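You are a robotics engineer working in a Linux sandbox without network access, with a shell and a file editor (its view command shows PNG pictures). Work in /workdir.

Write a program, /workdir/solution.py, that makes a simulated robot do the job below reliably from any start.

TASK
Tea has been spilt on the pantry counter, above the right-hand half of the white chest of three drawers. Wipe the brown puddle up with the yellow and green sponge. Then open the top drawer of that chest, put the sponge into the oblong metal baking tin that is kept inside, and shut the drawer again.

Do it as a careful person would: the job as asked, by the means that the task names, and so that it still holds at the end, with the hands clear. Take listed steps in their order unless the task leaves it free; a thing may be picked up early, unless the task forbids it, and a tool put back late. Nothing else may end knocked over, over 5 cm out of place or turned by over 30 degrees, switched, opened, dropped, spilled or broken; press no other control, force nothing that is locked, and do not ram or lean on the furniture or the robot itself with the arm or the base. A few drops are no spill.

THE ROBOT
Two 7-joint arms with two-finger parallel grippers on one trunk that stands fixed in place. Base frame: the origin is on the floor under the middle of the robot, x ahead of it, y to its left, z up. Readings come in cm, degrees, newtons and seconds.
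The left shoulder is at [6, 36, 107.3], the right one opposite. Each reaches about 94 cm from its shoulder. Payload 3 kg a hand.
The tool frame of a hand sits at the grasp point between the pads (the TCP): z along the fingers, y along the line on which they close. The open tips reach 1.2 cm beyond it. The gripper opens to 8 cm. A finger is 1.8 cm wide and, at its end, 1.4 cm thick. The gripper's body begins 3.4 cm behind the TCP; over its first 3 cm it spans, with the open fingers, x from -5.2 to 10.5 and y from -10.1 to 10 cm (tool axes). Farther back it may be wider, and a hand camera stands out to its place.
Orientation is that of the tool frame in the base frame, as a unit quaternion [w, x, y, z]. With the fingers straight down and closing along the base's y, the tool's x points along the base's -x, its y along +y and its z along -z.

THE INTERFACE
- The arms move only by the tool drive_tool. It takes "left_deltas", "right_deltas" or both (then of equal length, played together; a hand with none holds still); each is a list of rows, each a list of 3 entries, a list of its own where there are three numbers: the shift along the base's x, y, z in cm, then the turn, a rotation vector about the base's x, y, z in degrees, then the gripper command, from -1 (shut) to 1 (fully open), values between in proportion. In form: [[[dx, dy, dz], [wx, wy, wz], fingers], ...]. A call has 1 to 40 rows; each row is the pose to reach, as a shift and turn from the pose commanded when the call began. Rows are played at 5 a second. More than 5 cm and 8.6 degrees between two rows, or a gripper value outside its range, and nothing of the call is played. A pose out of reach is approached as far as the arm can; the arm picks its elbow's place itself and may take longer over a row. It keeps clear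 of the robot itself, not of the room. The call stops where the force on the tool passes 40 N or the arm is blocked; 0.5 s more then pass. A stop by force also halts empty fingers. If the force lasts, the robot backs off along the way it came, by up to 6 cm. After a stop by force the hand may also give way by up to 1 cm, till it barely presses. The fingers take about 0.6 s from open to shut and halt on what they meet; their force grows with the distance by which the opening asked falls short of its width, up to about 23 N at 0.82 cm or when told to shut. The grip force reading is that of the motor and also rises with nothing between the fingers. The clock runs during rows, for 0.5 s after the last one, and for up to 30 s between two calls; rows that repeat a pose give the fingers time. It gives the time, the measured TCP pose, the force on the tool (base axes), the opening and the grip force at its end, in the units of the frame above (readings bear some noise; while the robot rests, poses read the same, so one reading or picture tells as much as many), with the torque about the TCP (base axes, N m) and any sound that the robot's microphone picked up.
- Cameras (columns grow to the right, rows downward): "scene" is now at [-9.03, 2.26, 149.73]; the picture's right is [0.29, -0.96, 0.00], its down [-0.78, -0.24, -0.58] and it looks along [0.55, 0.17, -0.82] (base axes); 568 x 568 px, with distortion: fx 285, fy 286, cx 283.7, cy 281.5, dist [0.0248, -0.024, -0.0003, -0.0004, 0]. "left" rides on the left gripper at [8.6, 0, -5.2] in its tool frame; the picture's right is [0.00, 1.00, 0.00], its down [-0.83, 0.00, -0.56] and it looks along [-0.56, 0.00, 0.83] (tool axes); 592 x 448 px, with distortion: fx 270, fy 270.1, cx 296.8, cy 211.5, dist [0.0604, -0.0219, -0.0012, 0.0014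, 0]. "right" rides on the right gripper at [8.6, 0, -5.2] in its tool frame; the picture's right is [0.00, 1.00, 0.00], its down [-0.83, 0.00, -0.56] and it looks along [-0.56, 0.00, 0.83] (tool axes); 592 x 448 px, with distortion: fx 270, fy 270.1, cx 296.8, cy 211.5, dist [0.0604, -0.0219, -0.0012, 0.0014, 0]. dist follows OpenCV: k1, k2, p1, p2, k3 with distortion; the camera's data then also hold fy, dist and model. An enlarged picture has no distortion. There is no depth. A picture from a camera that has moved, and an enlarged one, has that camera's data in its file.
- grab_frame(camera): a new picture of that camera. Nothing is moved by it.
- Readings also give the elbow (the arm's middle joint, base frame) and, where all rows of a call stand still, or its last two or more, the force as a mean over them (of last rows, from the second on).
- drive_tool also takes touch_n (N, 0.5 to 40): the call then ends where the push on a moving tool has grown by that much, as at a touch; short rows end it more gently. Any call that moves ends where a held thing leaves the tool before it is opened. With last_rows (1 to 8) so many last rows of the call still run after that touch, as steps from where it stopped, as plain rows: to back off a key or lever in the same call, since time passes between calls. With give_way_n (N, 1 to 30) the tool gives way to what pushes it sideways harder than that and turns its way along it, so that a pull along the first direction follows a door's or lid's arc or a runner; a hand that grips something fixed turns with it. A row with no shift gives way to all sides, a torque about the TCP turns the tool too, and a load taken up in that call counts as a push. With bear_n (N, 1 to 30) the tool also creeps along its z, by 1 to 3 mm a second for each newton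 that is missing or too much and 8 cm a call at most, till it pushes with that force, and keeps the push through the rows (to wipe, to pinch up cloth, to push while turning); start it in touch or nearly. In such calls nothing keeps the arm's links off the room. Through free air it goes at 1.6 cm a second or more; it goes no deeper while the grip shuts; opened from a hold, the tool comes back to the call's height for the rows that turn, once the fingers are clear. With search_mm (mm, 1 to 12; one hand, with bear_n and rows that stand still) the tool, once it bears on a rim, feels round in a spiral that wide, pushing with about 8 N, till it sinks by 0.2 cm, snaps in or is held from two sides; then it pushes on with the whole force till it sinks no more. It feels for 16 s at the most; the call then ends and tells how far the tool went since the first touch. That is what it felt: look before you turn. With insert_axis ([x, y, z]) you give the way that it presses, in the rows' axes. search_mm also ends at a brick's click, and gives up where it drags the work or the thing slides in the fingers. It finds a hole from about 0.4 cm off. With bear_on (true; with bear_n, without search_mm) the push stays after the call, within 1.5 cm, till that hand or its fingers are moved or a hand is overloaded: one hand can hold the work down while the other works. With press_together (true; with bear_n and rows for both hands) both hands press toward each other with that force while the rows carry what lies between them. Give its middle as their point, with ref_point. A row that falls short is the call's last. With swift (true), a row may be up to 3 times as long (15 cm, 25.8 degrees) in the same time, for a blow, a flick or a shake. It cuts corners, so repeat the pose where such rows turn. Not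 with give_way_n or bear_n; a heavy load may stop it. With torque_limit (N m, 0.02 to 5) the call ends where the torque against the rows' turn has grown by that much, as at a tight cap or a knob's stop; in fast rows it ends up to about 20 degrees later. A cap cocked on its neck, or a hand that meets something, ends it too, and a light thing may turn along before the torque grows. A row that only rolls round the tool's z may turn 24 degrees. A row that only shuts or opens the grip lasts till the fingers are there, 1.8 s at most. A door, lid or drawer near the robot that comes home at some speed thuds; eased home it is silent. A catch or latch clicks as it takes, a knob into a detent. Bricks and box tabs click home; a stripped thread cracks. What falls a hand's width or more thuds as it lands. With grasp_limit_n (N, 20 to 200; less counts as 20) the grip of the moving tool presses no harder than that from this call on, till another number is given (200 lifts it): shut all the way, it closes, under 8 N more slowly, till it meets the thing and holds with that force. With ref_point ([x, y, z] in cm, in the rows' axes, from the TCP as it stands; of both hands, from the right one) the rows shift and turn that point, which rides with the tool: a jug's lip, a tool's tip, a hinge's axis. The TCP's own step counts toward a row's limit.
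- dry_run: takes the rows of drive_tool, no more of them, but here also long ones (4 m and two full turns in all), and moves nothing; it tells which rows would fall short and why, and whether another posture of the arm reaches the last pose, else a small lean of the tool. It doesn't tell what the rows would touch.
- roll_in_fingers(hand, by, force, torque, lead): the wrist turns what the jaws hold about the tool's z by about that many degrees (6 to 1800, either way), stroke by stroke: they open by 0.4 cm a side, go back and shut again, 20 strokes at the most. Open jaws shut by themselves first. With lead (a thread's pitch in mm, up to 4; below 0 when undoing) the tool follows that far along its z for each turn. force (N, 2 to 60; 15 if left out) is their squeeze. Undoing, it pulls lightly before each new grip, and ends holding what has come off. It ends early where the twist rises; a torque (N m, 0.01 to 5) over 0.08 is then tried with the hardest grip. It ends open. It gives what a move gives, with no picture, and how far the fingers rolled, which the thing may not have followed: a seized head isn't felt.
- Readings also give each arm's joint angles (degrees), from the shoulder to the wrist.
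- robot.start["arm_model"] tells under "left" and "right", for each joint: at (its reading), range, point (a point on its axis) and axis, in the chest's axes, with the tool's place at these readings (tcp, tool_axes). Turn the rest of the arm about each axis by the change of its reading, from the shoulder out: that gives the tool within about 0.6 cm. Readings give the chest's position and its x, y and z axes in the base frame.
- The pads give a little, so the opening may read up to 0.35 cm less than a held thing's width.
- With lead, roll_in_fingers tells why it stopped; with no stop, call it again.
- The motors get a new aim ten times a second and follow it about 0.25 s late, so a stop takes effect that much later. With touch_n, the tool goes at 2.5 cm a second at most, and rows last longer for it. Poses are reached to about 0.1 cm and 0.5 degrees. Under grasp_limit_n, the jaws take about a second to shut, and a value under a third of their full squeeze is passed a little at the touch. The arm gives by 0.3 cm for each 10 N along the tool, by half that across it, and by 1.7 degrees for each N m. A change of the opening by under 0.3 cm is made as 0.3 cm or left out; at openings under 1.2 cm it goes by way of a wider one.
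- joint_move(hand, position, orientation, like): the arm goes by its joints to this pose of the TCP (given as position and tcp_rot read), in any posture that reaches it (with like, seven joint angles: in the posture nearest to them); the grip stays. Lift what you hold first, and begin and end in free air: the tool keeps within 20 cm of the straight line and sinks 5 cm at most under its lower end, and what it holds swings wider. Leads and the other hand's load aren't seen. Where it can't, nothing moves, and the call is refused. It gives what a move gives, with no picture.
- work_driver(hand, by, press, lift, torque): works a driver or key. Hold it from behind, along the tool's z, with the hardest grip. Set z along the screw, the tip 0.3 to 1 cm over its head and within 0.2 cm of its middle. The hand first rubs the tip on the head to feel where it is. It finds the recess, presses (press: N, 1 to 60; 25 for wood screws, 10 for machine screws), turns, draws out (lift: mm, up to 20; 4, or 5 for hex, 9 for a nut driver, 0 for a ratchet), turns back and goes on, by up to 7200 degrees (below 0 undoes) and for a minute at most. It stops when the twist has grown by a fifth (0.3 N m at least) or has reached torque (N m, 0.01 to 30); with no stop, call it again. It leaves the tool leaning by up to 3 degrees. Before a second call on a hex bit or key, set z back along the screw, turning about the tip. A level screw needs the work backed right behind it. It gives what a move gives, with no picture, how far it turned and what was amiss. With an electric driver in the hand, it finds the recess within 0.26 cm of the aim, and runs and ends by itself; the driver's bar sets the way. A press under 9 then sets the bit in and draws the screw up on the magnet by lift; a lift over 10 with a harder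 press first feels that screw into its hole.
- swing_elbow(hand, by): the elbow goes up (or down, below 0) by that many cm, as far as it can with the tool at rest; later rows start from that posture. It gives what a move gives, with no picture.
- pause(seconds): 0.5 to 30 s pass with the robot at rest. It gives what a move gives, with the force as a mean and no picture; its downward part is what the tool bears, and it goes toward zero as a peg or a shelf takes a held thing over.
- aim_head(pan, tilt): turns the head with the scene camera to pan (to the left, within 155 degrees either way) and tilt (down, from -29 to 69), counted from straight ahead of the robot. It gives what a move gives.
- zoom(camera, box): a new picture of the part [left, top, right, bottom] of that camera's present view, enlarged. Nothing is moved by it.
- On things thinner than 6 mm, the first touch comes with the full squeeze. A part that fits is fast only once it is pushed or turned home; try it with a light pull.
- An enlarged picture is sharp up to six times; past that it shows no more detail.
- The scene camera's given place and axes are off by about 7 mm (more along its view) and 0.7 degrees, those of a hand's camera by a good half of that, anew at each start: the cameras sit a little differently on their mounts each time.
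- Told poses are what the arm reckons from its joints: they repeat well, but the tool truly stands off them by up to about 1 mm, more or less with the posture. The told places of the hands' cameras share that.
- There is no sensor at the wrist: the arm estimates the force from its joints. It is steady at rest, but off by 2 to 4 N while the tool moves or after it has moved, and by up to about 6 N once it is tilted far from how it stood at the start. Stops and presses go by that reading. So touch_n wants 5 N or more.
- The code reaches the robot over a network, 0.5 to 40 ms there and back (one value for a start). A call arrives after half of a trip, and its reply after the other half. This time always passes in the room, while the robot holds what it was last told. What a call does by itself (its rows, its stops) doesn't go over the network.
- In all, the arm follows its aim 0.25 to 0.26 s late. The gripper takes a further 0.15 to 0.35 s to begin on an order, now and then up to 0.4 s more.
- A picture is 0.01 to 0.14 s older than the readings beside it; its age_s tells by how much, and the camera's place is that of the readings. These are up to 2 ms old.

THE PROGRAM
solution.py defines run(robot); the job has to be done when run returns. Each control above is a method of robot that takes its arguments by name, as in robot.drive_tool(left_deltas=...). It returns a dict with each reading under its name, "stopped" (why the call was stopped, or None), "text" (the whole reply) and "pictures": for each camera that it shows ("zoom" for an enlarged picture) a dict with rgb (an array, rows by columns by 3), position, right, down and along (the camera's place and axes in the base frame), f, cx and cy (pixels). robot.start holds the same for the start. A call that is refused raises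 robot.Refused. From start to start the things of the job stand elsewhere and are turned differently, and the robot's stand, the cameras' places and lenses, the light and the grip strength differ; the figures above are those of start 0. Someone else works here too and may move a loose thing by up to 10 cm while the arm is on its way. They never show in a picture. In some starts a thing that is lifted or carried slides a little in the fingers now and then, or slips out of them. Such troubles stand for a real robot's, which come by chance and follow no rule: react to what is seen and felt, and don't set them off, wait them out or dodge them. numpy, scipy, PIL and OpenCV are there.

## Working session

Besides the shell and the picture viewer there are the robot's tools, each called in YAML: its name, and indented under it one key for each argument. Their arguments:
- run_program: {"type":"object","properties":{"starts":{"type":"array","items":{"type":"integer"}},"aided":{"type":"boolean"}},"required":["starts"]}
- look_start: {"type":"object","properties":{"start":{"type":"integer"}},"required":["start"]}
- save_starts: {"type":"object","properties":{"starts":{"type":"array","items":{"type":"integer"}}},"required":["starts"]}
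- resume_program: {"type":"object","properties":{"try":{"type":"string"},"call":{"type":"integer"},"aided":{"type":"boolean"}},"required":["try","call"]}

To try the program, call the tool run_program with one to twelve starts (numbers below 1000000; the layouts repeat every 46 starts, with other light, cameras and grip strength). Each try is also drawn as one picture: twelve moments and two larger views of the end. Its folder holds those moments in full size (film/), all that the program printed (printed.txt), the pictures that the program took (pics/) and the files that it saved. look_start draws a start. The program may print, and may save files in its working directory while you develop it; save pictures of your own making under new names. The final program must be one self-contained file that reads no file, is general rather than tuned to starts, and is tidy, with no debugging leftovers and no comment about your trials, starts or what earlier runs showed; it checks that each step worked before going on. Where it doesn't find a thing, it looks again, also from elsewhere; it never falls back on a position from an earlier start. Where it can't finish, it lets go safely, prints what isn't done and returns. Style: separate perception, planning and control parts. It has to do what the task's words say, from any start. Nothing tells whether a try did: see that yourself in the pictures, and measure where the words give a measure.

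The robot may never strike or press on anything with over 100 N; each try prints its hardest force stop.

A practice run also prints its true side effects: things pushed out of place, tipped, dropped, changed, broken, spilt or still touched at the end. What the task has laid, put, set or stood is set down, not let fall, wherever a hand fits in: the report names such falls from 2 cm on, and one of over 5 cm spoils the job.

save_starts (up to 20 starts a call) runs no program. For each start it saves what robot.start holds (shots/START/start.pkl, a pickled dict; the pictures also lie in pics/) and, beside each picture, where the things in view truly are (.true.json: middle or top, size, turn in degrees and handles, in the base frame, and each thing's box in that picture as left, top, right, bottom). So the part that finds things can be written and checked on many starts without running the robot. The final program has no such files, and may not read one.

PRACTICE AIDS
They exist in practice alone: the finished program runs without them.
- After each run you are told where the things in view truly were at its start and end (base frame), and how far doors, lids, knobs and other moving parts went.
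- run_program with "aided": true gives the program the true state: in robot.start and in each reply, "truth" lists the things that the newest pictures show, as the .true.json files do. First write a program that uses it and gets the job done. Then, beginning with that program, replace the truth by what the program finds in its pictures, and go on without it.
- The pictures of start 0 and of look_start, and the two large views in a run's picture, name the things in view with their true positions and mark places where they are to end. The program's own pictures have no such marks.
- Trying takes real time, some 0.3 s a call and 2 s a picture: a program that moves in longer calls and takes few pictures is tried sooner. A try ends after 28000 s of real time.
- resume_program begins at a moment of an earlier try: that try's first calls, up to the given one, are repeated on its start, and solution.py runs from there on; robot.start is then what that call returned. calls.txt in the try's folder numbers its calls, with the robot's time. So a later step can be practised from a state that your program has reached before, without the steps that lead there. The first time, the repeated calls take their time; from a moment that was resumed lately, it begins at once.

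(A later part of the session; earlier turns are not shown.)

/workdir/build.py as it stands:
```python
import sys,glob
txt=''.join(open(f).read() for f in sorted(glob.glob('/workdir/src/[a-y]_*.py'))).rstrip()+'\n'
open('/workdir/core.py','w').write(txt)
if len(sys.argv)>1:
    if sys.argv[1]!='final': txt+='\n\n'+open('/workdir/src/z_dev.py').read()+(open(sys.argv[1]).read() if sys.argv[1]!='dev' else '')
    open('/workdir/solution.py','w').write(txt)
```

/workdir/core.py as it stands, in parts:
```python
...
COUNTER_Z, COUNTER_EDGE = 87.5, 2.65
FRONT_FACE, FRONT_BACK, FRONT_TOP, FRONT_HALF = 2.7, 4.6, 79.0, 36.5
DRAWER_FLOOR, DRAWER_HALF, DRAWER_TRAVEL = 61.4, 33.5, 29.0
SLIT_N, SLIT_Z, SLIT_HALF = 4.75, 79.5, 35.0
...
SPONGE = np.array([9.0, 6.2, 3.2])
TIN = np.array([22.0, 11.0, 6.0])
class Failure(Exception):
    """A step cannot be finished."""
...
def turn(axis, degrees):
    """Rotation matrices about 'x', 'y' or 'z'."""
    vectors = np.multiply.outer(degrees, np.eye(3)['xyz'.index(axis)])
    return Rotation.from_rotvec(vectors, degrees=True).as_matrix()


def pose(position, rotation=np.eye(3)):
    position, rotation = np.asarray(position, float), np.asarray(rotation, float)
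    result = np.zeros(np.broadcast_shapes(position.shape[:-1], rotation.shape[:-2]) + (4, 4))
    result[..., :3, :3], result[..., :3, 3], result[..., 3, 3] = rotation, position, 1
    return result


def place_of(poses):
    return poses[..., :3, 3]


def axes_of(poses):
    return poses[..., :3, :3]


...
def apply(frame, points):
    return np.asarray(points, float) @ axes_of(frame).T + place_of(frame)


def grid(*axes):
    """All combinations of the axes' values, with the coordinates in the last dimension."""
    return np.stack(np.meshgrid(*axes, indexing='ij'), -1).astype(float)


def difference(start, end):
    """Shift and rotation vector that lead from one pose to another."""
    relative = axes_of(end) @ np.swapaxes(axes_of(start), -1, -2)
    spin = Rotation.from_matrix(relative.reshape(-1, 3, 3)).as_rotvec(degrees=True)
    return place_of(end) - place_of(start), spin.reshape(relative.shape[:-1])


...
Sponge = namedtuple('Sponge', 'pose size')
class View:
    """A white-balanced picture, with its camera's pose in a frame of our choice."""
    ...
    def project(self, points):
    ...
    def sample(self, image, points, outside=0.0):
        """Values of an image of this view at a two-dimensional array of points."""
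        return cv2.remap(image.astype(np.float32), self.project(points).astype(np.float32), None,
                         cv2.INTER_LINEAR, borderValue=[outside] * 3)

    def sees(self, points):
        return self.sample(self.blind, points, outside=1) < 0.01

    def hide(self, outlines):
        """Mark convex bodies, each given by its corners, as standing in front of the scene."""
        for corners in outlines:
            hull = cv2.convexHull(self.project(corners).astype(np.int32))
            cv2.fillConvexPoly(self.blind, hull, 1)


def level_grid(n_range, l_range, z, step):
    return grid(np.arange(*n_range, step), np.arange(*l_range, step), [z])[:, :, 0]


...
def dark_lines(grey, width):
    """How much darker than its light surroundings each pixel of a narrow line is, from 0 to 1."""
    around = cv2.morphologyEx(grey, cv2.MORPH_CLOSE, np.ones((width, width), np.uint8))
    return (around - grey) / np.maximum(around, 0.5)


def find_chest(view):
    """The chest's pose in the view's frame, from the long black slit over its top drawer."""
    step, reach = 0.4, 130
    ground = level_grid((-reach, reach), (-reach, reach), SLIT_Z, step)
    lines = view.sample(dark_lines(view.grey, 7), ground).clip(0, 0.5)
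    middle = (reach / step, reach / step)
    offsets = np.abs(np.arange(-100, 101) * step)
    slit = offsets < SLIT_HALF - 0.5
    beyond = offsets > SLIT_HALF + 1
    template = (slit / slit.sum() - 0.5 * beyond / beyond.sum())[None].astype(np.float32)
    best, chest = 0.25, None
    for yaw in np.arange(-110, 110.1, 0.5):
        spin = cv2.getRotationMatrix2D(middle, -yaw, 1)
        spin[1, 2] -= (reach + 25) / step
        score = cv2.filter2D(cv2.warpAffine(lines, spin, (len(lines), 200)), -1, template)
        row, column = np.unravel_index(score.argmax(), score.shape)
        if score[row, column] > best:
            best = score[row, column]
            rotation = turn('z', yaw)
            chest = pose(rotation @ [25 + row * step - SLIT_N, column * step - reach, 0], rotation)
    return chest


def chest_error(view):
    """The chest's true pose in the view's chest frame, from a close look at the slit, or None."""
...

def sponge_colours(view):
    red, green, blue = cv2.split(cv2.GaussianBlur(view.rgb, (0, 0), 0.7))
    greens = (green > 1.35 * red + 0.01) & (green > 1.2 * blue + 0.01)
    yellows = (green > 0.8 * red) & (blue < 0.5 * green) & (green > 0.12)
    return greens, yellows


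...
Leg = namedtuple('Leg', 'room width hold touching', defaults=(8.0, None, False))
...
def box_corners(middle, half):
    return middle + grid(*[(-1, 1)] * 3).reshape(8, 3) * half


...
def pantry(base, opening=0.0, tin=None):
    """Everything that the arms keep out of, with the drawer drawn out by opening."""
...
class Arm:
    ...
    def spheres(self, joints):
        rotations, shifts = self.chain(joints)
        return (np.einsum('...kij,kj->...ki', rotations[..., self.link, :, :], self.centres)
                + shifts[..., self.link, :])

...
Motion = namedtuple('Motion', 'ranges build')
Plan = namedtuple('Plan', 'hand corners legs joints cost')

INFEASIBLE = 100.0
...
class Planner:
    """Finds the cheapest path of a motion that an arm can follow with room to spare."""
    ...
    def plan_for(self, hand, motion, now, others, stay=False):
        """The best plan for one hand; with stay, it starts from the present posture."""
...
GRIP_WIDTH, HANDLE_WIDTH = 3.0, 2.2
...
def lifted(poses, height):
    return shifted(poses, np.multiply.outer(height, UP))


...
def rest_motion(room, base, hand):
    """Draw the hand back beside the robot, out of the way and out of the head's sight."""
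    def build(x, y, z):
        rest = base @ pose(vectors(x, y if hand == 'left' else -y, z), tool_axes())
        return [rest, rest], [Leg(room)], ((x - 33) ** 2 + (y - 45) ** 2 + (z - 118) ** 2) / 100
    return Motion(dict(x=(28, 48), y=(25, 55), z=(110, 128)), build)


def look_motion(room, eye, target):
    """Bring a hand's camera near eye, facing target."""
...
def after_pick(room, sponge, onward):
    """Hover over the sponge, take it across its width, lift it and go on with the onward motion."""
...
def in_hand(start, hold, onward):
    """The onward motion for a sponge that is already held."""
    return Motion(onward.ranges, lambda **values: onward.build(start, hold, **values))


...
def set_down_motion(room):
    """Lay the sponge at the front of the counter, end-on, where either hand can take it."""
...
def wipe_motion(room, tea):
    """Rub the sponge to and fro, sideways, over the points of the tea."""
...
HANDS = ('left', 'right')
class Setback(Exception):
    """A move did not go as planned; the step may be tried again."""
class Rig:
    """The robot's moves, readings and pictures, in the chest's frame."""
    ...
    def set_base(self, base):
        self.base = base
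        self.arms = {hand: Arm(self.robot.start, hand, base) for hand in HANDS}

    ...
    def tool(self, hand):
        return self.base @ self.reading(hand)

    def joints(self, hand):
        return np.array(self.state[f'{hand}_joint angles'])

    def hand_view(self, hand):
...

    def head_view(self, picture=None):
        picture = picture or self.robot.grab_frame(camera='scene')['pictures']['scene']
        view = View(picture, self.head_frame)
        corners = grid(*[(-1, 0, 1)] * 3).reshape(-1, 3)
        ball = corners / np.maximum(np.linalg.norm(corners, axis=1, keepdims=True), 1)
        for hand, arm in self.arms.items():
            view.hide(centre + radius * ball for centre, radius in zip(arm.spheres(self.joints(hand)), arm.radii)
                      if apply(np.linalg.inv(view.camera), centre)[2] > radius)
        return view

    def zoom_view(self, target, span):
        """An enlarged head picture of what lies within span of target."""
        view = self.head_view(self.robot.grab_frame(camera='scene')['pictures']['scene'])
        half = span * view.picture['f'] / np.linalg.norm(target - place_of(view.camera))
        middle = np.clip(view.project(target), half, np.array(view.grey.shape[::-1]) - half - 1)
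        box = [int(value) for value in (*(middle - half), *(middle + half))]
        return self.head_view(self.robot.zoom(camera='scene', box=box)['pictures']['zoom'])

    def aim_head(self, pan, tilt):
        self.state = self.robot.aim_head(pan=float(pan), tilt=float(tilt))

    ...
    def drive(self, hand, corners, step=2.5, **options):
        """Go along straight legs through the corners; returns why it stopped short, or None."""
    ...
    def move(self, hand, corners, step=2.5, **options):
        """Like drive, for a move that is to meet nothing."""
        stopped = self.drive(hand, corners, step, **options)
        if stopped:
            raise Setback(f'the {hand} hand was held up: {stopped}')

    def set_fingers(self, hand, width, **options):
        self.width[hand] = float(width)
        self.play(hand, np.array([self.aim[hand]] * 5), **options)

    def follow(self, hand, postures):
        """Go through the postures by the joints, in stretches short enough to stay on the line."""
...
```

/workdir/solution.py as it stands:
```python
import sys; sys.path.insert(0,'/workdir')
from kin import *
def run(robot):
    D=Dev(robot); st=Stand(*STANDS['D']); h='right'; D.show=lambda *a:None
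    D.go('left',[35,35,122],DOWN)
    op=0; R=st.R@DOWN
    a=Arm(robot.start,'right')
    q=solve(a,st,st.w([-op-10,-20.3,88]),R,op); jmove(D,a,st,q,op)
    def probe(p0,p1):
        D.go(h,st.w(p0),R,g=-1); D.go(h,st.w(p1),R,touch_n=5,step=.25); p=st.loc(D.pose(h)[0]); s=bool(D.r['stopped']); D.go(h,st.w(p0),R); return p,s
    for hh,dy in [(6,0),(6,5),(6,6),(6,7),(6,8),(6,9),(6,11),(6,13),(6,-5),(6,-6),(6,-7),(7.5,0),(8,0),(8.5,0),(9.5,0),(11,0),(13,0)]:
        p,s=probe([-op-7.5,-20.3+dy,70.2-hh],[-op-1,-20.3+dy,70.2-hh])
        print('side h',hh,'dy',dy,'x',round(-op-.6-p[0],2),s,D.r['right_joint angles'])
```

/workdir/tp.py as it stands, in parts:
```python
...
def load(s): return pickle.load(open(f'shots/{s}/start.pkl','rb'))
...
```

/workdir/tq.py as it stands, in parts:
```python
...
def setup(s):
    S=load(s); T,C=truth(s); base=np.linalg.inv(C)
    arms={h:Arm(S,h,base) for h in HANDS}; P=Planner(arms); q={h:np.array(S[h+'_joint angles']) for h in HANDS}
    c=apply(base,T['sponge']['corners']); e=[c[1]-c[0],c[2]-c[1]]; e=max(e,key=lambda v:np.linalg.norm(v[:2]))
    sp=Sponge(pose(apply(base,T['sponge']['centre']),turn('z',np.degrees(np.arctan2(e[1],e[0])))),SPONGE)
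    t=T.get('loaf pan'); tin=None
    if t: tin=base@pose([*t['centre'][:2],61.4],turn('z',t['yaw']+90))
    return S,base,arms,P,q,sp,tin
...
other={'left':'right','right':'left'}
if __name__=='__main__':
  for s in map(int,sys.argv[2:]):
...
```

View /workdir/v/a.png

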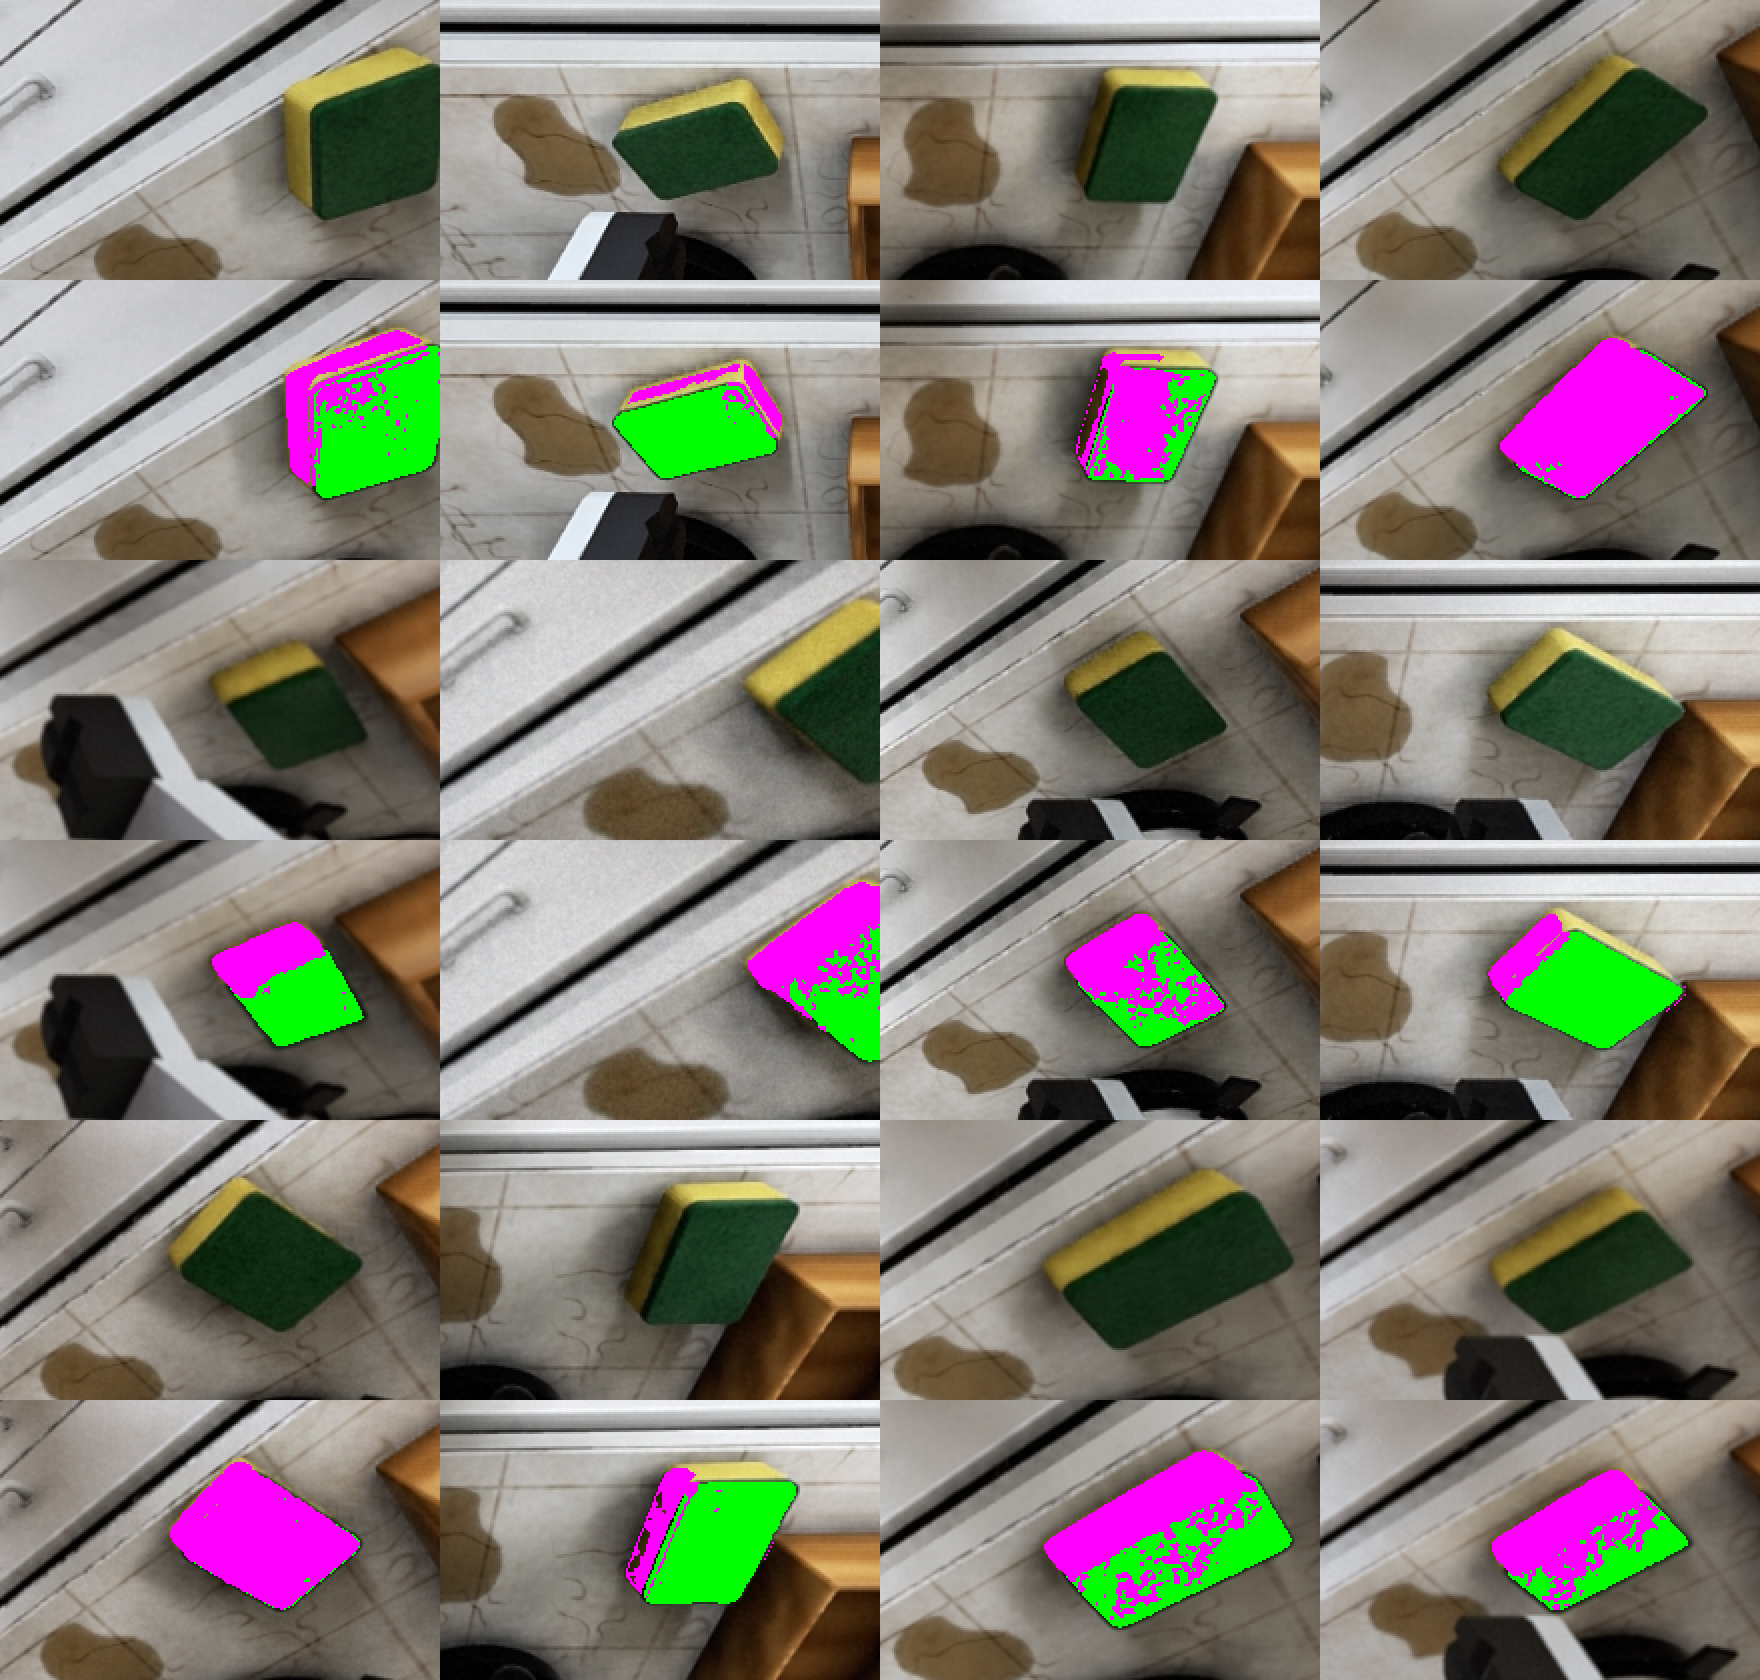

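```bash
cd /workdir && export OMP_NUM_THREADS=1; cat > t6.py <<'E'
from tq import *
for s in range(0,34,2):
    S,base,arms,P,q,sp,tin=setup(s); C=np.linalg.inv(base)
    for name,v in (('hand',hand_view(S,'right',C)),):
        hsv=cv2.cvtColor(cv2.GaussianBlur(v.rgb,(0,0),.7),cv2.COLOR_RGB2HSV)
        def st(Pn):
            x=v.sample(hsv,Pn.reshape(1,-1,3))[0]; x=x[x[:,2]>0]
            if len(x)<3: return '-'*26
            return 'h %3.0f-%3.0f s %.2f-%.2f v%.2f'%(*np.percentile(x[:,0],[10,90]),*np.percentile(x[:,1],[10,90]),np.median(x[:,2]))
        cam=apply(np.linalg.inv(sp.pose),v.camera[:3,3]); side=[]
        if abs(cam[0])>10: side.append(grid([4.5*np.sign(cam[0])],np.linspace(-2,2,9),np.linspace(-1,.3,5)).reshape(-1,3))
        if abs(cam[1])>10: side.append(grid(np.linspace(-3,3,9),[3.1*np.sign(cam[1])],np.linspace(-1,.3,5)).reshape(-1,3))
        print(s,'Y',st(apply(sp.pose,np.vstack(side))),'|G',st(apply(sp.pose,level_grid((-3,3),(-2,2),1.6,.3))),'|T',st(level_grid((8,13),(-18,-16),87.5,.3)),'|C',st(level_grid((5,16),(-30,-22),87.5,.3)),'|tray',st(grid([9.2],np.arange(5,30.),[89,90,91,92])))
E
python3 t6.py
```

```text
0 Y h  47- 55 s 0.50-0.69 v0.70 |G h 123-126 s 0.48-0.53 v0.26 |T h  35- 37 s 0.48-0.51 v0.49 |C h  31- 40 s 0.05-0.09 v0.81 |tray --------------------------
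2 Y h  44- 73 s 0.43-0.83 v0.41 |G h 124-127 s 0.55-0.60 v0.28 |T h  34- 36 s 0.49-0.55 v0.52 |C h  34- 38 s 0.11-0.18 v0.81 |tray h  32- 39 s 0.52-0.67 v0.97
4 Y h  47- 53 s 0.59-0.67 v0.73 |G h 123-126 s 0.57-0.65 v0.21 |T h  35- 36 s 0.48-0.51 v0.47 |C h  34- 43 s 0.03-0.08 v0.87 |tray h  29- 33 s 0.53-0.71 v0.75
6 Y h  48- 51 s 0.56-0.62 v0.91 |G h 130-133 s 0.48-0.54 v0.22 |T h  35- 37 s 0.38-0.47 v0.49 |C h  26-213 s 0.03-0.07 v0.83 |tray --------------------------
8 Y h  45- 49 s 0.59-0.69 v0.77 |G h 122-128 s 0.52-0.58 v0.21 |T h  33- 35 s 0.46-0.54 v0.50 |C h  28- 34 s 0.08-0.12 v0.82 |tray --------------------------
10 Y h  48- 50 s 0.59-0.64 v0.93 |G h 124-130 s 0.52-0.60 v0.19 |T h  34- 36 s 0.49-0.53 v0.46 |C h  30-270 s 0.03-0.10 v0.81 |tray --------------------------
12 Y h  51- 53 s 0.53-0.58 v0.99 |G h 124-128 s 0.48-0.53 v0.26 |T h  34- 36 s 0.44-0.50 v0.60 |C h  30- 36 s 0.05-0.10 v0.91 |tray --------------------------
14 Y h  49- 51 s 0.56-0.64 v0.77 |G h 132-135 s 0.49-0.54 v0.36 |T h  35- 37 s 0.43-0.49 v0.57 |C h  29- 35 s 0.08-0.12 v0.82 |tray h  32- 39 s 0.47-0.65 v0.94
16 Y h  47- 59 s 0.57-0.66 v0.81 |G h 123-127 s 0.62-0.72 v0.22 |T h  34- 36 s 0.51-0.55 v0.49 |C h  27- 35 s 0.06-0.11 v0.87 |tray h  30- 35 s 0.52-0.71 v0.87
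18 Y h  47- 54 s 0.50-0.68 v0.84 |G h 127-130 s 0.57-0.65 v0.22 |T h  35- 37 s 0.47-0.53 v0.51 |C h  30- 37 s 0.06-0.09 v0.84 |tray --------------------------
20 Y h  48- 49 s 0.59-0.64 v0.94 |G h 126-131 s 0.46-0.53 v0.24 |T h  34- 36 s 0.41-0.49 v0.52 |C h  22- 37 s 0.02-0.07 v0.85 |tray --------------------------
22 Y h  43- 53 s 0.49-0.71 v0.48 |G h 127-132 s 0.52-0.59 v0.24 |T h  34- 36 s 0.44-0.49 v0.52 |C h  28- 39 s 0.04-0.09 v0.84 |tray --------------------------
24 Y h  15- 66 s 0.07-0.18 v0.18 |G h  17- 35 s 0.10-0.15 v0.16 |T h  34- 35 s 0.34-0.48 v0.58 |C h  27- 33 s 0.04-0.08 v0.88 |tray h  27- 29 s 0.64-0.79 v0.57
26 Y h  46- 94 s 0.53-0.71 v0.56 |G h 122-128 s 0.60-0.68 v0.17 |T h  35- 37 s 0.40-0.51 v0.48 |C h  30- 43 s 0.04-0.08 v0.87 |tray h  29- 31 s 0.58-0.73 v0.68
28 Y h  45- 55 s 0.47-0.57 v0.83 |G h 134-137 s 0.50-0.58 v0.26 |T h  36- 38 s 0.37-0.43 v0.57 |C h  26- 38 s 0.02-0.03 v0.92 |tray h  28- 30 s 0.60-0.74 v0.59
30 Y h  44- 45 s 0.66-0.71 v0.67 |G h 116-120 s 0.47-0.53 v0.22 |T h  33- 35 s 0.43-0.52 v0.48 |C h  26- 33 s 0.04-0.08 v0.88 |tray h  25- 28 s 0.61-0.75 v0.62
32 Y h  43- 48 s 0.18-0.70 v0.73 |G h 113-119 s 0.41-0.46 v0.22 |T h  13- 32 s 0.12-0.24 v0.14 |C h  30- 37 s 0.05-0.09 v0.91 |tray h  28- 30 s 0.65-0.73 v0.72
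```

```bash
cd /workdir && python3 - <<'E'
s=open('src/b_see.py').read()
s=s[:s.index('def sponge_colours')]
s=s.replace("""    lines = view.sample(dark_lines(view.grey, 7), ground).clip(0, 0.5)
""","""    lines = view.sample(np.where(view.blind, 0.15, dark_lines(view.grey, 7).clip(0, 0.5)), ground)
""")
open('src/b_see.py','w').write(s)
E
cat > src/c_see.py <<'E'
def coloured(view, hues, least_saturation):
    hue, saturation, value = cv2.split(cv2.cvtColor(cv2.GaussianBlur(view.rgb, (0, 0), 0.7), cv2.COLOR_RGB2HSV))
    return (hue > hues[0]) & (hue < hues[1]) & (saturation > least_saturation) & (value > 0.04)


def without_specks(mask, size):
    disc = cv2.getStructuringElement(cv2.MORPH_ELLIPSE, (size, size))
    return cv2.morphologyEx(mask.astype(np.uint8), cv2.MORPH_OPEN, disc)


def sponge_mask(view):
    """Patches of yellow and green that have some of the scourer's dark green in them."""
    mask = without_specks(coloured(view, (41.5, 150), 0.3), 3)
    mask = cv2.morphologyEx(mask, cv2.MORPH_CLOSE, np.ones((3, 3), np.uint8))
    count, labels = cv2.connectedComponents(mask)
    green = np.bincount(labels[coloured(view, (100, 150), 0.3)], minlength=count)
    keep = (green > 5) & (green > 0.02 * np.bincount(labels.ravel()))
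    keep[0] = False
    return keep[labels]


def find_sponge(view, floor, n_range, l_range):
    """The sponge as it rests on a level surface, on whichever of its sides, or None.

    Its footprint is where both its foot and its top fall within its outline in the picture.
    """
    step = 0.15
    mask = sponge_mask(view)
    ground = level_grid(n_range, l_range, floor, step)
    best, found = 1.3, None
    for size in SPONGE, SPONGE[[0, 2, 1]], SPONGE[[1, 2, 0]]:
        footprint = np.minimum(view.sample(mask, ground + [0, 0, 0.3]),
                               view.sample(mask, ground + [0, 0, size[2] - 0.15])) > 0.5
        for outline in cv2.findContours(without_specks(footprint, 5), cv2.RETR_EXTERNAL, cv2.CHAIN_APPROX_NONE)[0]:
            points = ground[outline[:, 0, 1], outline[:, 0, 0], :2].astype(np.float32)
            middle, sides, yaw = cv2.minAreaRect(points)
            yaw += 90 * (sides[1] > sides[0])
            filled = cv2.contourArea(points) / (sides[0] * sides[1] + 1e-9)
            misfit = np.abs(np.sort(sides)[::-1] - size[:2]).max() + 5 * max(0.88 - filled, 0)
            if misfit < best:
                best, found = misfit, Sponge(pose([*middle, floor + size[2] / 2], turn('z', yaw)), size)
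    return found


def sponge_match(view, sponge):
    """How well the sponge in the picture covers the place given, from 0 to 1."""
    corners = apply(sponge.pose, box_corners(np.zeros(3), sponge.size / 2))
    expected = np.zeros_like(view.blind)
    cv2.fillConvexPoly(expected, cv2.convexHull(view.project(corners).astype(np.int32)), 1)
    expected, seen, free = expected > 0, sponge_mask(view), view.blind == 0
    return (expected & seen & free).sum() / max(((expected | seen) & free).sum(), 1)


def find_tea(view):
    """Points (n, l) of the tea on the counter over the right-hand half of the chest."""
    step = 0.15
    ground = level_grid((COUNTER_EDGE + 0.5, 19), (-FRONT_HALF, 2), COUNTER_Z, step)
    brown = coloured(view, (25, 41.5), 0.3) & (view.grey > 0.2) & (view.blind == 0)
    brown &= cv2.dilate(sponge_mask(view).astype(np.uint8), np.ones((9, 9), np.uint8)) == 0
    wet = without_specks(view.sample(brown, ground) > 0.5, 5) > 0
    return ground[wet, :2]


def drawer_opening(view):
    """How far the top drawer is out, from the light edge of its front before the dark inside."""
    openings = np.arange(-2, DRAWER_TRAVEL + 3, 0.1)
    edge = grid(FRONT_BACK - openings, np.linspace(-31, 31, 63), [FRONT_TOP])[:, :, 0]
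    light = np.minimum(*(view.sample(view.grey, edge - [d, 0, 0]) for d in (0.4, 1.3)))
    dark = view.sample(view.grey, edge + [0.35, 0, 0])
    seen = view.sees(edge)
    contrast = ((light - dark) * seen).sum(1) / np.maximum(seen.sum(1), 20)
    return openings[contrast.argmax()] if contrast.max() > 0.15 else None


def find_tin(view, opening):
    """Pose of the tin's foot, x along its length, or None: a grey oblong with a rim, on brown wood."""
    step, rim = 0.2, DRAWER_FLOOR + TIN[2]
    ground = level_grid((FRONT_BACK - opening - 2, 47 - opening), (-DRAWER_HALF - 4, 8), rim, step)
    eye = place_of(view.camera)

    def passing(z):
        return ground + (eye - ground) * (z - rim) / (eye[2] - rim)
    seen = (view.sees(ground) & (passing(80)[..., 0] < SLIT_N - 0.5) & (passing(84.6)[..., 0] < COUNTER_EDGE - 0.5)
            & (passing(FRONT_TOP)[..., 0] > FRONT_BACK - opening + 0.5)).astype(np.float32)
    rgb = view.sample(cv2.GaussianBlur(view.rgb, (0, 0), 0.8), ground)
    red, _, blue = cv2.split(cv2.GaussianBlur(rgb, (0, 0), 1))
    brown = np.clip((red - blue) / (red + blue + 0.03), 0, 0.3) / 0.3 - 0.5
    light = np.log(rgb[..., 2] + 0.03)
    shine = np.clip(cv2.GaussianBlur(light, (0, 0), 0.7) - cv2.GaussianBlur(light, (0, 0), 2.5), -0.2, 0.2) / 0.2
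    offsets = grid(*[np.arange(-70, 71) * step] * 2)

    def fit(yaw):
        corner = np.abs(offsets @ turn('z', yaw)[:2, :2]) - TIN[:2] / 2 + 1.2
        out = np.linalg.norm(np.maximum(corner, 0), axis=-1) + np.minimum(corner.max(-1), 0) - 1.2
        terms = ((brown, (out > 0.1) & (out < 1.2), 1), (brown, (out < -0.2) & (out > -1.2), -1),
                 (brown, out < -1.2, -0.5), (shine, np.abs(out + 0.1) < 0.15, 1))
        score = sum(cv2.filter2D(image * seen, -1, (weight * band / band.sum()).astype(np.float32),
                                 borderType=cv2.BORDER_CONSTANT) for image, band, weight in terms)
        return score.max(), yaw, ground.reshape(-1, 3)[score.argmax()]
    _, yaw, _ = max(map(fit, range(0, 180, 4)), key=lambda result: result[0])
    score, yaw, middle = max(map(fit, yaw + np.arange(-3, 3.1, 0.75)), key=lambda result: result[0])
    return pose([*middle[:2], DRAWER_FLOOR], turn('z', yaw)) if score > 0.35 else None


E
cat > src/h_job.py <<'E'
# ------------------------------------------------------------------------------------------------
# The job
# ------------------------------------------------------------------------------------------------
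COUNTER_VIEWS = [((-15, -14, 108), (7, -14, 87)), ((-8, -24, 110), (10, -12, 87)), ((-8, 0, 112), (12, -8, 87))]
COUNTER_AREA = (COUNTER_Z, (-2, 30), (-45, 20))


def other(hand):
    return HANDS[hand == 'left']


class Job:
    def __init__(self, robot):
        self.rig = Rig(robot)
        self.planner = None
        self.rests = {}
        self.busy = None
        self.opening = 0.0
        self.tin = None
        self.sponge = None
        self.hold = None

    # Moving about

    def room(self, opening=None):
        if opening is not None:
            return pantry(self.rig.base, opening)
        return pantry(self.rig.base, self.opening, self.tin)

    def settle_frame(self, base):
        self.rig.set_base(base)
        self.planner = Planner(self.rig.arms)

    def bystander(self, hand):
        """The spheres of the other arm, as it will stand while this hand works."""
        idle = other(hand)
        return self.rig.arms[idle].spheres(self.rests.get(idle, self.rig.joints(idle)))

    def plan(self, motion, hands=HANDS, stay=False):
        """The best feasible plan and the route to its start, or None."""
        plans = []
        for hand in sorted(hands, key=lambda hand: hand != (self.busy or 'right')):
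            plan = self.planner.plan_for(hand, motion, self.rig.joints(hand), self.bystander(hand), stay)
            plans.append(plan._replace(cost=plan.cost + 1.5 * len(plans)))
            if plan.cost < 4:
                break
        for plan in sorted(plans, key=lambda plan: plan.cost):
            if plan.cost < INFEASIBLE:
                route = [] if stay else self.route(plan.hand, plan.joints, plan.legs[0].width)
                if route is not None:
                    return plan._replace(route=route)
        return None

    def route(self, hand, joints, width):
        leg = Leg(self.room(), max(width, self.rig.width[hand]))
        return self.planner.route(hand, self.rig.joints(hand), joints, leg, self.bystander(hand))

    def begin(self, plan):
        """Bring the plan's hand to the first corner of its path."""
        if plan is None:
            raise Setback('neither arm has room for the next move')
        if self.busy != plan.hand:
            self.rest()
        self.busy = plan.hand
        self.rig.follow(plan.hand, plan.route)
        self.rig.width[plan.hand] = plan.legs[0].width
        self.rig.move(plan.hand, [plan.corners[0]] * 3)
        return plan

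    def rest(self):
        if self.busy:
            route = self.route(self.busy, self.rests[self.busy], 0)
            if route is None:
                raise Setback(f'the {self.busy} arm finds no way back')
            self.rig.follow(self.busy, route)
            self.busy = None

    def look(self, eye, target):
        plan = self.begin(self.plan(look_motion(self.room(), np.array(eye), np.array(target))))
        return self.rig.hand_view(plan.hand)

    # Finding things

    def find_chest_by_head(self, picture=None):
        rig = self.rig
        pan, tilt = rig.state['head pan, tilt']
        for aim in None, (pan + 35, tilt), (pan - 35, tilt), (0, 35):
            if aim:
                rig.aim_head(*aim)
            chest = find_chest(rig.head_view(None if aim else picture, in_base=True))
            if chest is not None:
                rig.head_frame = chest
                self.settle_frame(np.linalg.inv(chest))
                return
        raise Failure('the chest of drawers is not to be seen')

    def locate_chest(self):
        rig = self.rig
        self.find_chest_by_head(rig.robot.start['pictures']['scene'])
        for hand in HANDS:
            self.rests[hand] = self.begin(self.plan(rest_motion(self.room(), rig.base, hand), [hand])).joints
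            self.busy = None
        x, y, z = apply(np.linalg.inv(rig.base), [-3, -5, 80]) - rig.robot.start['pictures']['scene']['position']
        rig.aim_head(np.degrees(np.arctan2(y, x)), np.degrees(np.arctan2(-z, np.hypot(x, y))))
        self.find_chest_by_head()
        for eye, target in COUNTER_VIEWS:
            error = chest_error(self.look(eye, target))
            if error is not None:
                self.settle_frame(np.linalg.inv(error) @ rig.base)
                return
        raise Failure('the chest of drawers cannot be made out from close by')

    def counter_views(self):
        for eye, target in COUNTER_VIEWS:
            yield self.look(eye, target)

    def locate_sponge(self):
        for view in self.counter_views():
            self.sponge = find_sponge(view, *COUNTER_AREA)
            if self.sponge:
                return
        raise Failure('the sponge is not to be seen')

    # Handling the sponge

    def take_sponge(self, onward):
        """Grasp the sponge so that the onward motion can follow; returns the plan."""
        rig = self.rig
        for _ in range(5):
            plan = self.begin(self.plan(after_pick(self.room(), self.sponge, onward)))
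            seen = find_sponge(rig.hand_view(plan.hand), *COUNTER_AREA)
            if seen is None:
                self.locate_sponge()
                continue
            if seen.pose[:2, 0] @ self.sponge.pose[:2, 0] < 0:
                seen = seen._replace(pose=seen.pose @ pose([0, 0, 0], turn('z', 180)))
            shift, spin = difference(self.sponge.pose, seen.pose)
            hover, grasp = seen.pose @ np.linalg.inv(self.sponge.pose) @ plan.corners[:2]
            self.sponge = seen
            if np.linalg.norm(shift) > 0.8 or np.linalg.norm(spin) > 6:
                continue
            if not rig.drive(plan.hand, [hover, grasp], 1, touch_n=7) and sponge_match(rig.hand_view(plan.hand), seen) > 0.7:
                rig.set_fingers(plan.hand, GRIP_WIDTH)
                self.hold = plan.legs[1].hold
                rig.move(plan.hand, [plan.corners[2]], 1)
                rig.hand_view(plan.hand)
                return plan
            rig.move(plan.hand, [hover])
        raise Setback('the sponge could not be taken')

    def set_sponge_down(self):
        rig, hand = self.rig, self.busy
        plan = self.plan(in_hand(rig.tool(hand), self.hold, set_down_motion(self.room())), [hand], stay=True)
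        rig.move(hand, plan.corners[1:3], 2)
        rig.drive(hand, [plan.corners[3]], 0.4, touch_n=5)
        self.sponge = Sponge(plan.corners[3] @ self.hold.pose[0], self.hold.size)
        self.hold = None
        rig.set_fingers(hand, 8)
        rig.move(hand, [plan.corners[4]])


def run(robot):
    job = Job(robot)
    job.locate_chest()
E
python3 - <<'E'
s=open('/workdir/src/e_search.py').read()
s=s.replace("Plan = namedtuple('Plan', 'hand corners legs joints cost')","Plan = namedtuple('Plan', 'hand corners legs joints cost route', defaults=[None])")
open('/workdir/src/e_search.py','w').write(s)
s=open('/workdir/src/g_control.py').read()
a=s.index("    def head_view"); b=s.index("    def zoom_view")
s=s[:a]+'''    def head_view(self, picture=None, in_base=False):
        """The head's picture, in the chest's frame as the head saw it, which cancels its mount's error."""
        picture = picture or self.robot.grab_frame(camera='scene')['pictures']['scene']
        view = View(picture)
        directions = grid(*[(-1, 0, 1)] * 3).reshape(-1, 3)
        ball = directions / np.maximum(np.linalg.norm(directions, axis=1, keepdims=True), 1)
        for hand, arm in self.arms.items():
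            centres = apply(np.linalg.inv(self.base), arm.spheres(self.joints(hand)))
            view.hide(centre + radius * ball for centre, radius in zip(centres, arm.radii)
                      if apply(np.linalg.inv(view.camera), centre)[2] > radius)
        if not in_base:
            view.camera = np.linalg.inv(self.head_frame) @ view.camera
        return view

'''+s[b:]
s=s.replace("view = self.head_view(self.robot.grab_frame(camera='scene')['pictures']['scene'])","view = self.head_view()")
open('/workdir/src/g_control.py','w').write(s)
E
cat > src/z_dev.py <<'E'
import pickle, time, sys, traceback
LOG=[]; TRUTH={}
def _d(T):
    R=T[:3,:3]; x=-R[:,0]
    return '(%.1f %.1f %.1f|%.2f %.2f %.2f|%.0f)'%(*T[:3,3],*R[:,2],np.degrees(np.arctan2(x[1],x[0])))
def _p(T): return None if T is None else '(%.2f %.2f %.2f yaw %.1f)'%(*T[:3,3],np.degrees(np.arctan2(T[1,0],T[0,0])))
class Proxy:
    def __init__(s,r): s._r=r; s.start=r.start; s.Refused=r.Refused; s.n=0; s.note(r.start)
    def note(s,r):
        for t in r.get('truth',[]): TRUTH[t['name']]=t
    def __getattr__(s,k):
        f=getattr(s._r,k)
        def g(**a):
            s.n+=1; r=f(**a); s.note(r); return r
        return g
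def _wrap(owner,name,after):
    f=getattr(owner,name) if owner else globals()[name]
    def g(*a,**k):
        t=time.time()
        try: r=f(*a,**k)
        except Exception as e:
            if name=='play': after(a,k,repr(e),0)
            raise
        after(a,k,r,time.time()-t); return r
    setattr(owner,name,g) if owner else globals().__setitem__(name,g)
def _play(a,k,r,t):
    s,h=a[:2]; S=s.state
    print('  #%d %.0fs %s %s w%.1f/%.1f F%s q%s %s %s'%(s.robot.n,S['time_s'],h[0],_d(s.tool(h)),S[h+'_gripper_width'],S[h+'_gripper_force'],(axes_of(s.base)@S[h+'_ft_force']).round(0).astype(int).tolist(),s.joints(h).round().astype(int).tolist(),k or '',r or ''))
_wrap(Rig,'play',_play)
def _view(a,k,r,t):
    s=a[0]; LOG.append(dict(picture=r.picture,camera=r.camera,blind=np.packbits(r.blind),base=s.base,truth=dict(TRUTH),n=s.robot.n,hand=a[1] if len(a)>1 and isinstance(a[1],str) else None,tools={h:s.tool(h) for h in HANDS},caller=sys._getframe(2).f_code.co_name))
    print('  view',len(LOG)-1,'#%d'%s.robot.n,LOG[-1]['hand'],LOG[-1]['caller'])
_wrap(Rig,'hand_view',_view); _wrap(Rig,'head_view',_view)
_wrap(Rig,'follow',lambda a,k,r,t:print('  #%d follow'%a[0].robot.n,a[1],[q.round().astype(int).tolist() for q in a[2]]))
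_wrap(Planner,'plan_for',lambda a,k,r,t:print('plan',r.hand,sys._getframe(3).f_code.co_name,'%.1f in %.0fs'%(r.cost,t),*[_d(c) for c in r.corners[:9]]))
_wrap(Job,'settle_frame',lambda a,k,r,t:print('base',_p(a[1])))
_wrap(None,'find_sponge',lambda a,k,r,t:print('  sponge',r and (_p(r.pose),r.size)))
_wrap(None,'find_tin',lambda a,k,r,t:print('  tin',_p(r)))
_wrap(None,'find_tea',lambda a,k,r,t:print('  tea %.1f cm2'%(len(r)*.0225),(r.min(0).round(1),r.max(0).round(1)) if len(r) else ''))
_wrap(None,'sponge_match',lambda a,k,r,t:print('  match',np.round(r,2)))
_wrap(None,'drawer_opening',lambda a,k,r,t:print('  opening',r))
_run=run
def run(robot):
    try: globals().get('experiment',_run)(Proxy(robot))
    except Exception: traceback.print_exc(file=sys.stdout)
    finally: pickle.dump(LOG,open('log.pkl','wb'))
E
cat > x1.py <<'E'
def experiment(robot):
    job=Job(robot); job.locate_chest(); rig=job.rig
    v=next(job.counter_views()); job.sponge=find_sponge(v,*COUNTER_AREA); tea=find_tea(v)
    tea=cv2.convexHull(tea.astype(np.float32))[:,0]
    plan=job.take_sponge(wipe_motion(job.room(),tea)); h=plan.hand
    rig.move(h,plan.corners[3:5],2)
    for dz in (.6,.3,0,-.2,-.4,-.6):
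        rig.move(h,[lifted(plan.corners[5],dz)]*3,.4)
    rig.move(h,[lifted(plan.corners[5],-.3)],.4)
    rig.hand_view(h)
    for c in plan.corners[6:-1]: rig.move(h,[lifted(c,-.3)],.8)
    rig.hand_view(h)
    rig.move(h,[plan.corners[-1]])
    job.set_sponge_down()
    v=next(job.counter_views()); job.sponge=find_sponge(v,*COUNTER_AREA); tea=find_tea(v)
    job.rest(); drawer_opening(rig.zoom_view(np.array([-5,-5,79.]),45))
E
python3 build.py x1.py
cat > lv.py <<'E'
from core import *
import pickle,sys,glob
def rundir(r): return sorted(glob.glob(f'runs/{int(r):03d}_*'))[0] if '_' not in r else 'runs/'+r
def views(r):
    L=pickle.load(open(rundir(r)+'/log.pkl','rb')); out=[]
    for e in L:
        v=View(e['picture']); v.camera=e['camera']; v.blind=np.unpackbits(e['blind'])[:v.grey.size].reshape(v.grey.shape); v.e=e; out.append(v)
    return out
def montage(ims,cols=3,out='v/a.png'):
    H=max(i.shape[0] for i in ims); W=max(i.shape[1] for i in ims)
    ims=[cv2.copyMakeBorder(i,0,H-i.shape[0],0,W-i.shape[1],0) for i in ims]
    while len(ims)%cols: ims.append(ims[0]*0)
    cv2.imwrite(out,np.vstack([np.hstack(ims[i:i+cols]) for i in range(0,len(ims),cols)]))
if __name__=='__main__':
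    V=views(sys.argv[1]); ims=[]
    for i in [int(x) for x in sys.argv[2:]] or range(len(V)):
        im=(255*(V[i].picture['rgb'][:,:,::-1]/255.)**.8).astype(np.uint8).copy(); im=cv2.resize(im,None,fx=448/im.shape[0],fy=448/im.shape[0],interpolation=cv2.INTER_AREA); cv2.putText(im,str(i),(5,25),0,0.9,(0,0,255),2); ims.append(im)
    montage(ims)
E
```

```text
(no output)
```

run_program:
  starts: [5]
  aided: true

```text
start 5: the program ran to its end; ended at 66 s after 37 calls; force stops 0; side effects: spare sponge is still touched; picture: runs/013_start5/film.png
truly, at the start (base frame, cm): sponge middle [69.8, 18.0, 89.1]; top pantry drawer middle [74.5, 25.3, 67.0], slid to 0.0 (shut 0.0, open 29.6); loaf pan middle [96.4, 16.1, 64.4], turned -135.0 degrees; black tea box middle [57.9, 41.7, 90.3], turned -130.0 degrees; wooden tray middle [63.1, 44.0, 90.4], turned -135.0 degrees; lemon tea box middle [65.5, 49.3, 90.3], turned -133.0 degrees; chai tea box middle [51.2, 48.4, 90.3], turned -136.0 degrees; mint tea box middle [58.8, 56.0, 90.3], turned -139.0 degrees; kettle switch middle [82.8, 27.2, 91.3], turned to 0.0 degrees (shut 0.0, open 14.0); kettle lid middle [93.3, 24.0, 109.0], turned to -0.0 degrees (shut 0.0, open 82.0); kettle plug middle [91.9, 48.1, 103.0], turned -45.0 degrees; kettle middle [91.3, 22.0, 98.9], turned -135.0 degrees; kettle cord middle [94.9, 34.7, 89.7]; kettle base middle [93.5, 24.3, 88.6], turned -135.0 degrees
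truly, at the end (base frame, cm): sponge middle [81.2, 14.4, 91.2]; top pantry drawer middle [74.5, 25.3, 67.0], slid to 0.0 (shut 0.0, open 29.6); loaf pan middle [96.4, 16.1, 64.4], turned -135.0 degrees; kettle switch middle [82.8, 27.2, 91.3], turned to 0.0 degrees (shut 0.0, open 14.0); kettle middle [91.3, 22.0, 98.9], turned -135.0 degrees; kettle base middle [93.5, 24.3, 88.6], turned -135.0 degrees; kettle lid middle [93.3, 24.0, 109.0], turned to -0.0 degrees (shut 0.0, open 82.0); kettle cord middle [94.9, 34.7, 89.7]; rice cooker cook button middle [107.2, 5.1, 100.0], slid to -0.0 (shut 0.0, open 0.3); peppermint box middle [77.5, 27.1, 64.9], turned -48.0 degrees; rice cooker stop button middle [110.9, 9.8, 100.0], slid to -0.0 (shut 0.0, open 0.3); chai tea box middle [51.2, 48.4, 90.3], turned -136.0 degrees; wooden tray middle [63.1, 44.0, 90.4], turned -135.0 degrees; rooibos box middle [70.4, 33.6, 64.9], turned -46.0 degrees; black tea box middle [57.9, 41.7, 90.3], turned -130.0 degrees; kettle plug middle [91.9, 48.1, 103.0], turned -45.0 degrees
truly, parts that move: top pantry drawer slides from 0 (shut) to 296 (open) mm: 0 at the start, 0 to 0 on the way, 0 at the end; kettle switch turns from 0 (shut) to 14 (open) degrees: 0 at the start, 0 to 0 on the way, 0 at the end; kettle lid turns from 0 (shut) to 82 (open) degrees: -0 at the start, -0 to -0 on the way, -0 at the end; microwave stop button slides from 0 (shut) to 3 (open) mm: -0 at the start, -0 to -0 on the way, -0 at the end; microwave start button slides from 0 (shut) to 3 (open) mm: -0 at the start, -0 to -0 on the way, -0 at the end; microwave door turns from 0 (shut) to 95 (open) degrees: 0 at the start, 0 to 0 on the way, 0 at the end; microwave timer dial turns from 0 (shut) to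 180 (open) degrees: 0 at the start, 0 to 0 on the way, 0 at the end; toaster cancel button slides from 0 (shut) to 2 (open) mm: -0 at the start, -0 to -0 on the way, -0 at the end
, 0, 0] q[27, 44, 17, 81, -13, 25, 1]  
  view 4 #18 right take_sponge
  sponge ('(7.30 -1.28 89.10 yaw 180.0)', array([9. , 6.2, 3.2]))
  #19 40s r (5.8 -1.3 90.1|0.53 0.02 -0.85|0) w8.0/0.0 F[0, 0, -1] q[28, 50, 15, 81, -15, 18, 1] {'touch_n': 7} 
  view 5 #20 right take_sponge
  match 0.94
  #21 43s r (5.8 -1.3 90.2|0.54 0.02 -0.84|0) w3.3/8.6 F[1, 1, 2] q[28, 50, 15, 81, -14, 18, 1]  
  #22 44s r (5.9 -1.2 92.3|0.53 0.02 -0.85|0) w3.3/7.6 F[1, 0, -1] q[28, 48, 15, 82, -14, 20, 1]  
  view 6 #23 right take_sponge
  #24 47s r (8.2 -11.1 92.0|0.55 -0.08 -0.83|-9) w3.3/7.5 F[0, 0, 0] q[26, 56, 11, 69, -13, 24, 3]  
  #25 49s r (8.1 -11.1 90.7|0.55 -0.08 -0.83|-9) w3.3/8.0 F[0, -1, 1] q[26, 57, 11, 68, -13, 22, 3]  
  #26 50s r (8.1 -11.1 90.4|0.55 -0.08 -0.83|-9) w3.3/8.1 F[1, -1, 2] q[26, 57, 11, 68, -13, 22, 3]  
  #27 52s r (8.1 -11.1 90.1|0.55 -0.08 -0.83|-9) w3.3/9.3 F[1, -1, 3] q[26, 57, 11, 68, -13, 22, 3]  
  #28 53s r (8.1 -11.1 90.0|0.55 -0.08 -0.83|-9) w3.3/9.2 F[1, -1, 4] q[26, 57, 11, 68, -13, 22, 3]  
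  #29 55s r (8.1 -11.1 89.9|0.55 -0.08 -0.83|-9) w3.3/9.6 F[0, -1, 5] q[26, 58, 11, 68, -13, 22, 3]  
  #30 56s r (8.2 -11.1 89.8|0.55 -0.08 -0.83|-9) w3.3/9.8 F[0, -1, 6] q[26, 58, 11, 68, -13, 22, 3]  
  #31 57s r (8.1 -11.1 89.9|0.55 -0.08 -0.83|-9) w3.3/8.8 F[1, -1, 4] q[26, 57, 11, 68, -13, 22, 3]  
  view 7 #32 right experiment
  #33 60s r (6.7 -20.4 90.0|0.55 -0.08 -0.83|-9) w3.3/9.5 F[1, 3, 3] q[17, 60, 15, 64, -11, 24, -7]  
  #34 62s r (9.8 -21.1 90.0|0.55 -0.08 -0.83|-9) w3.3/8.4 F[-1, 1, 3] q[21, 73, 15, 40, -10, 35, -9]  
  #35 65s r (11.3 -11.8 90.0|0.55 -0.08 -0.83|-9) w3.3/8.5 F[0, -3, 3] q[28, 68, 11, 50, -12, 30, 1]  
  view 8 #36 right experiment
  #37 66s r (11.3 -11.6 92.5|0.55 -0.08 -0.83|-9) w3.3/7.9 F[1, 0, 0] q[28, 65, 12, 50, -12, 32, 1]  
plan right set_sponge_down 409.1 in 1s (11.3 -11.6 92.5|0.55 -0.08 -0.83|-9) (6.4 -6.4 92.5|0.55 -0.08 -0.83|-9) (6.4 -6.4 92.0|0.53 -0.00 -0.85|-0) (6.4 -6.4 90.0|0.53 -0.00 -0.85|-0) (6.4 -6.4 97.0|0.53 -0.00 -0.85|-0)
Traceback (most recent call last):
  File "solution.py", line 1184, in run
    try: globals().get('experiment',_run)(Proxy(robot))
         ~~~~~~~~~~~~~~~~~~~~~~~~~~~~~~~~^^^^^^^^^^^^^^
  File "solution.py", line 1200, in experiment
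    job.set_sponge_down()
    ~~~~~~~~~~~~~~~~~~~^^
  File "solution.py", line 1128, in set_sponge_down
    rig.move(hand, plan.corners[1:3], 2)
                   ^^^^^^^^^^^^
AttributeError: 'NoneType' object has no attribute 'corners'
```

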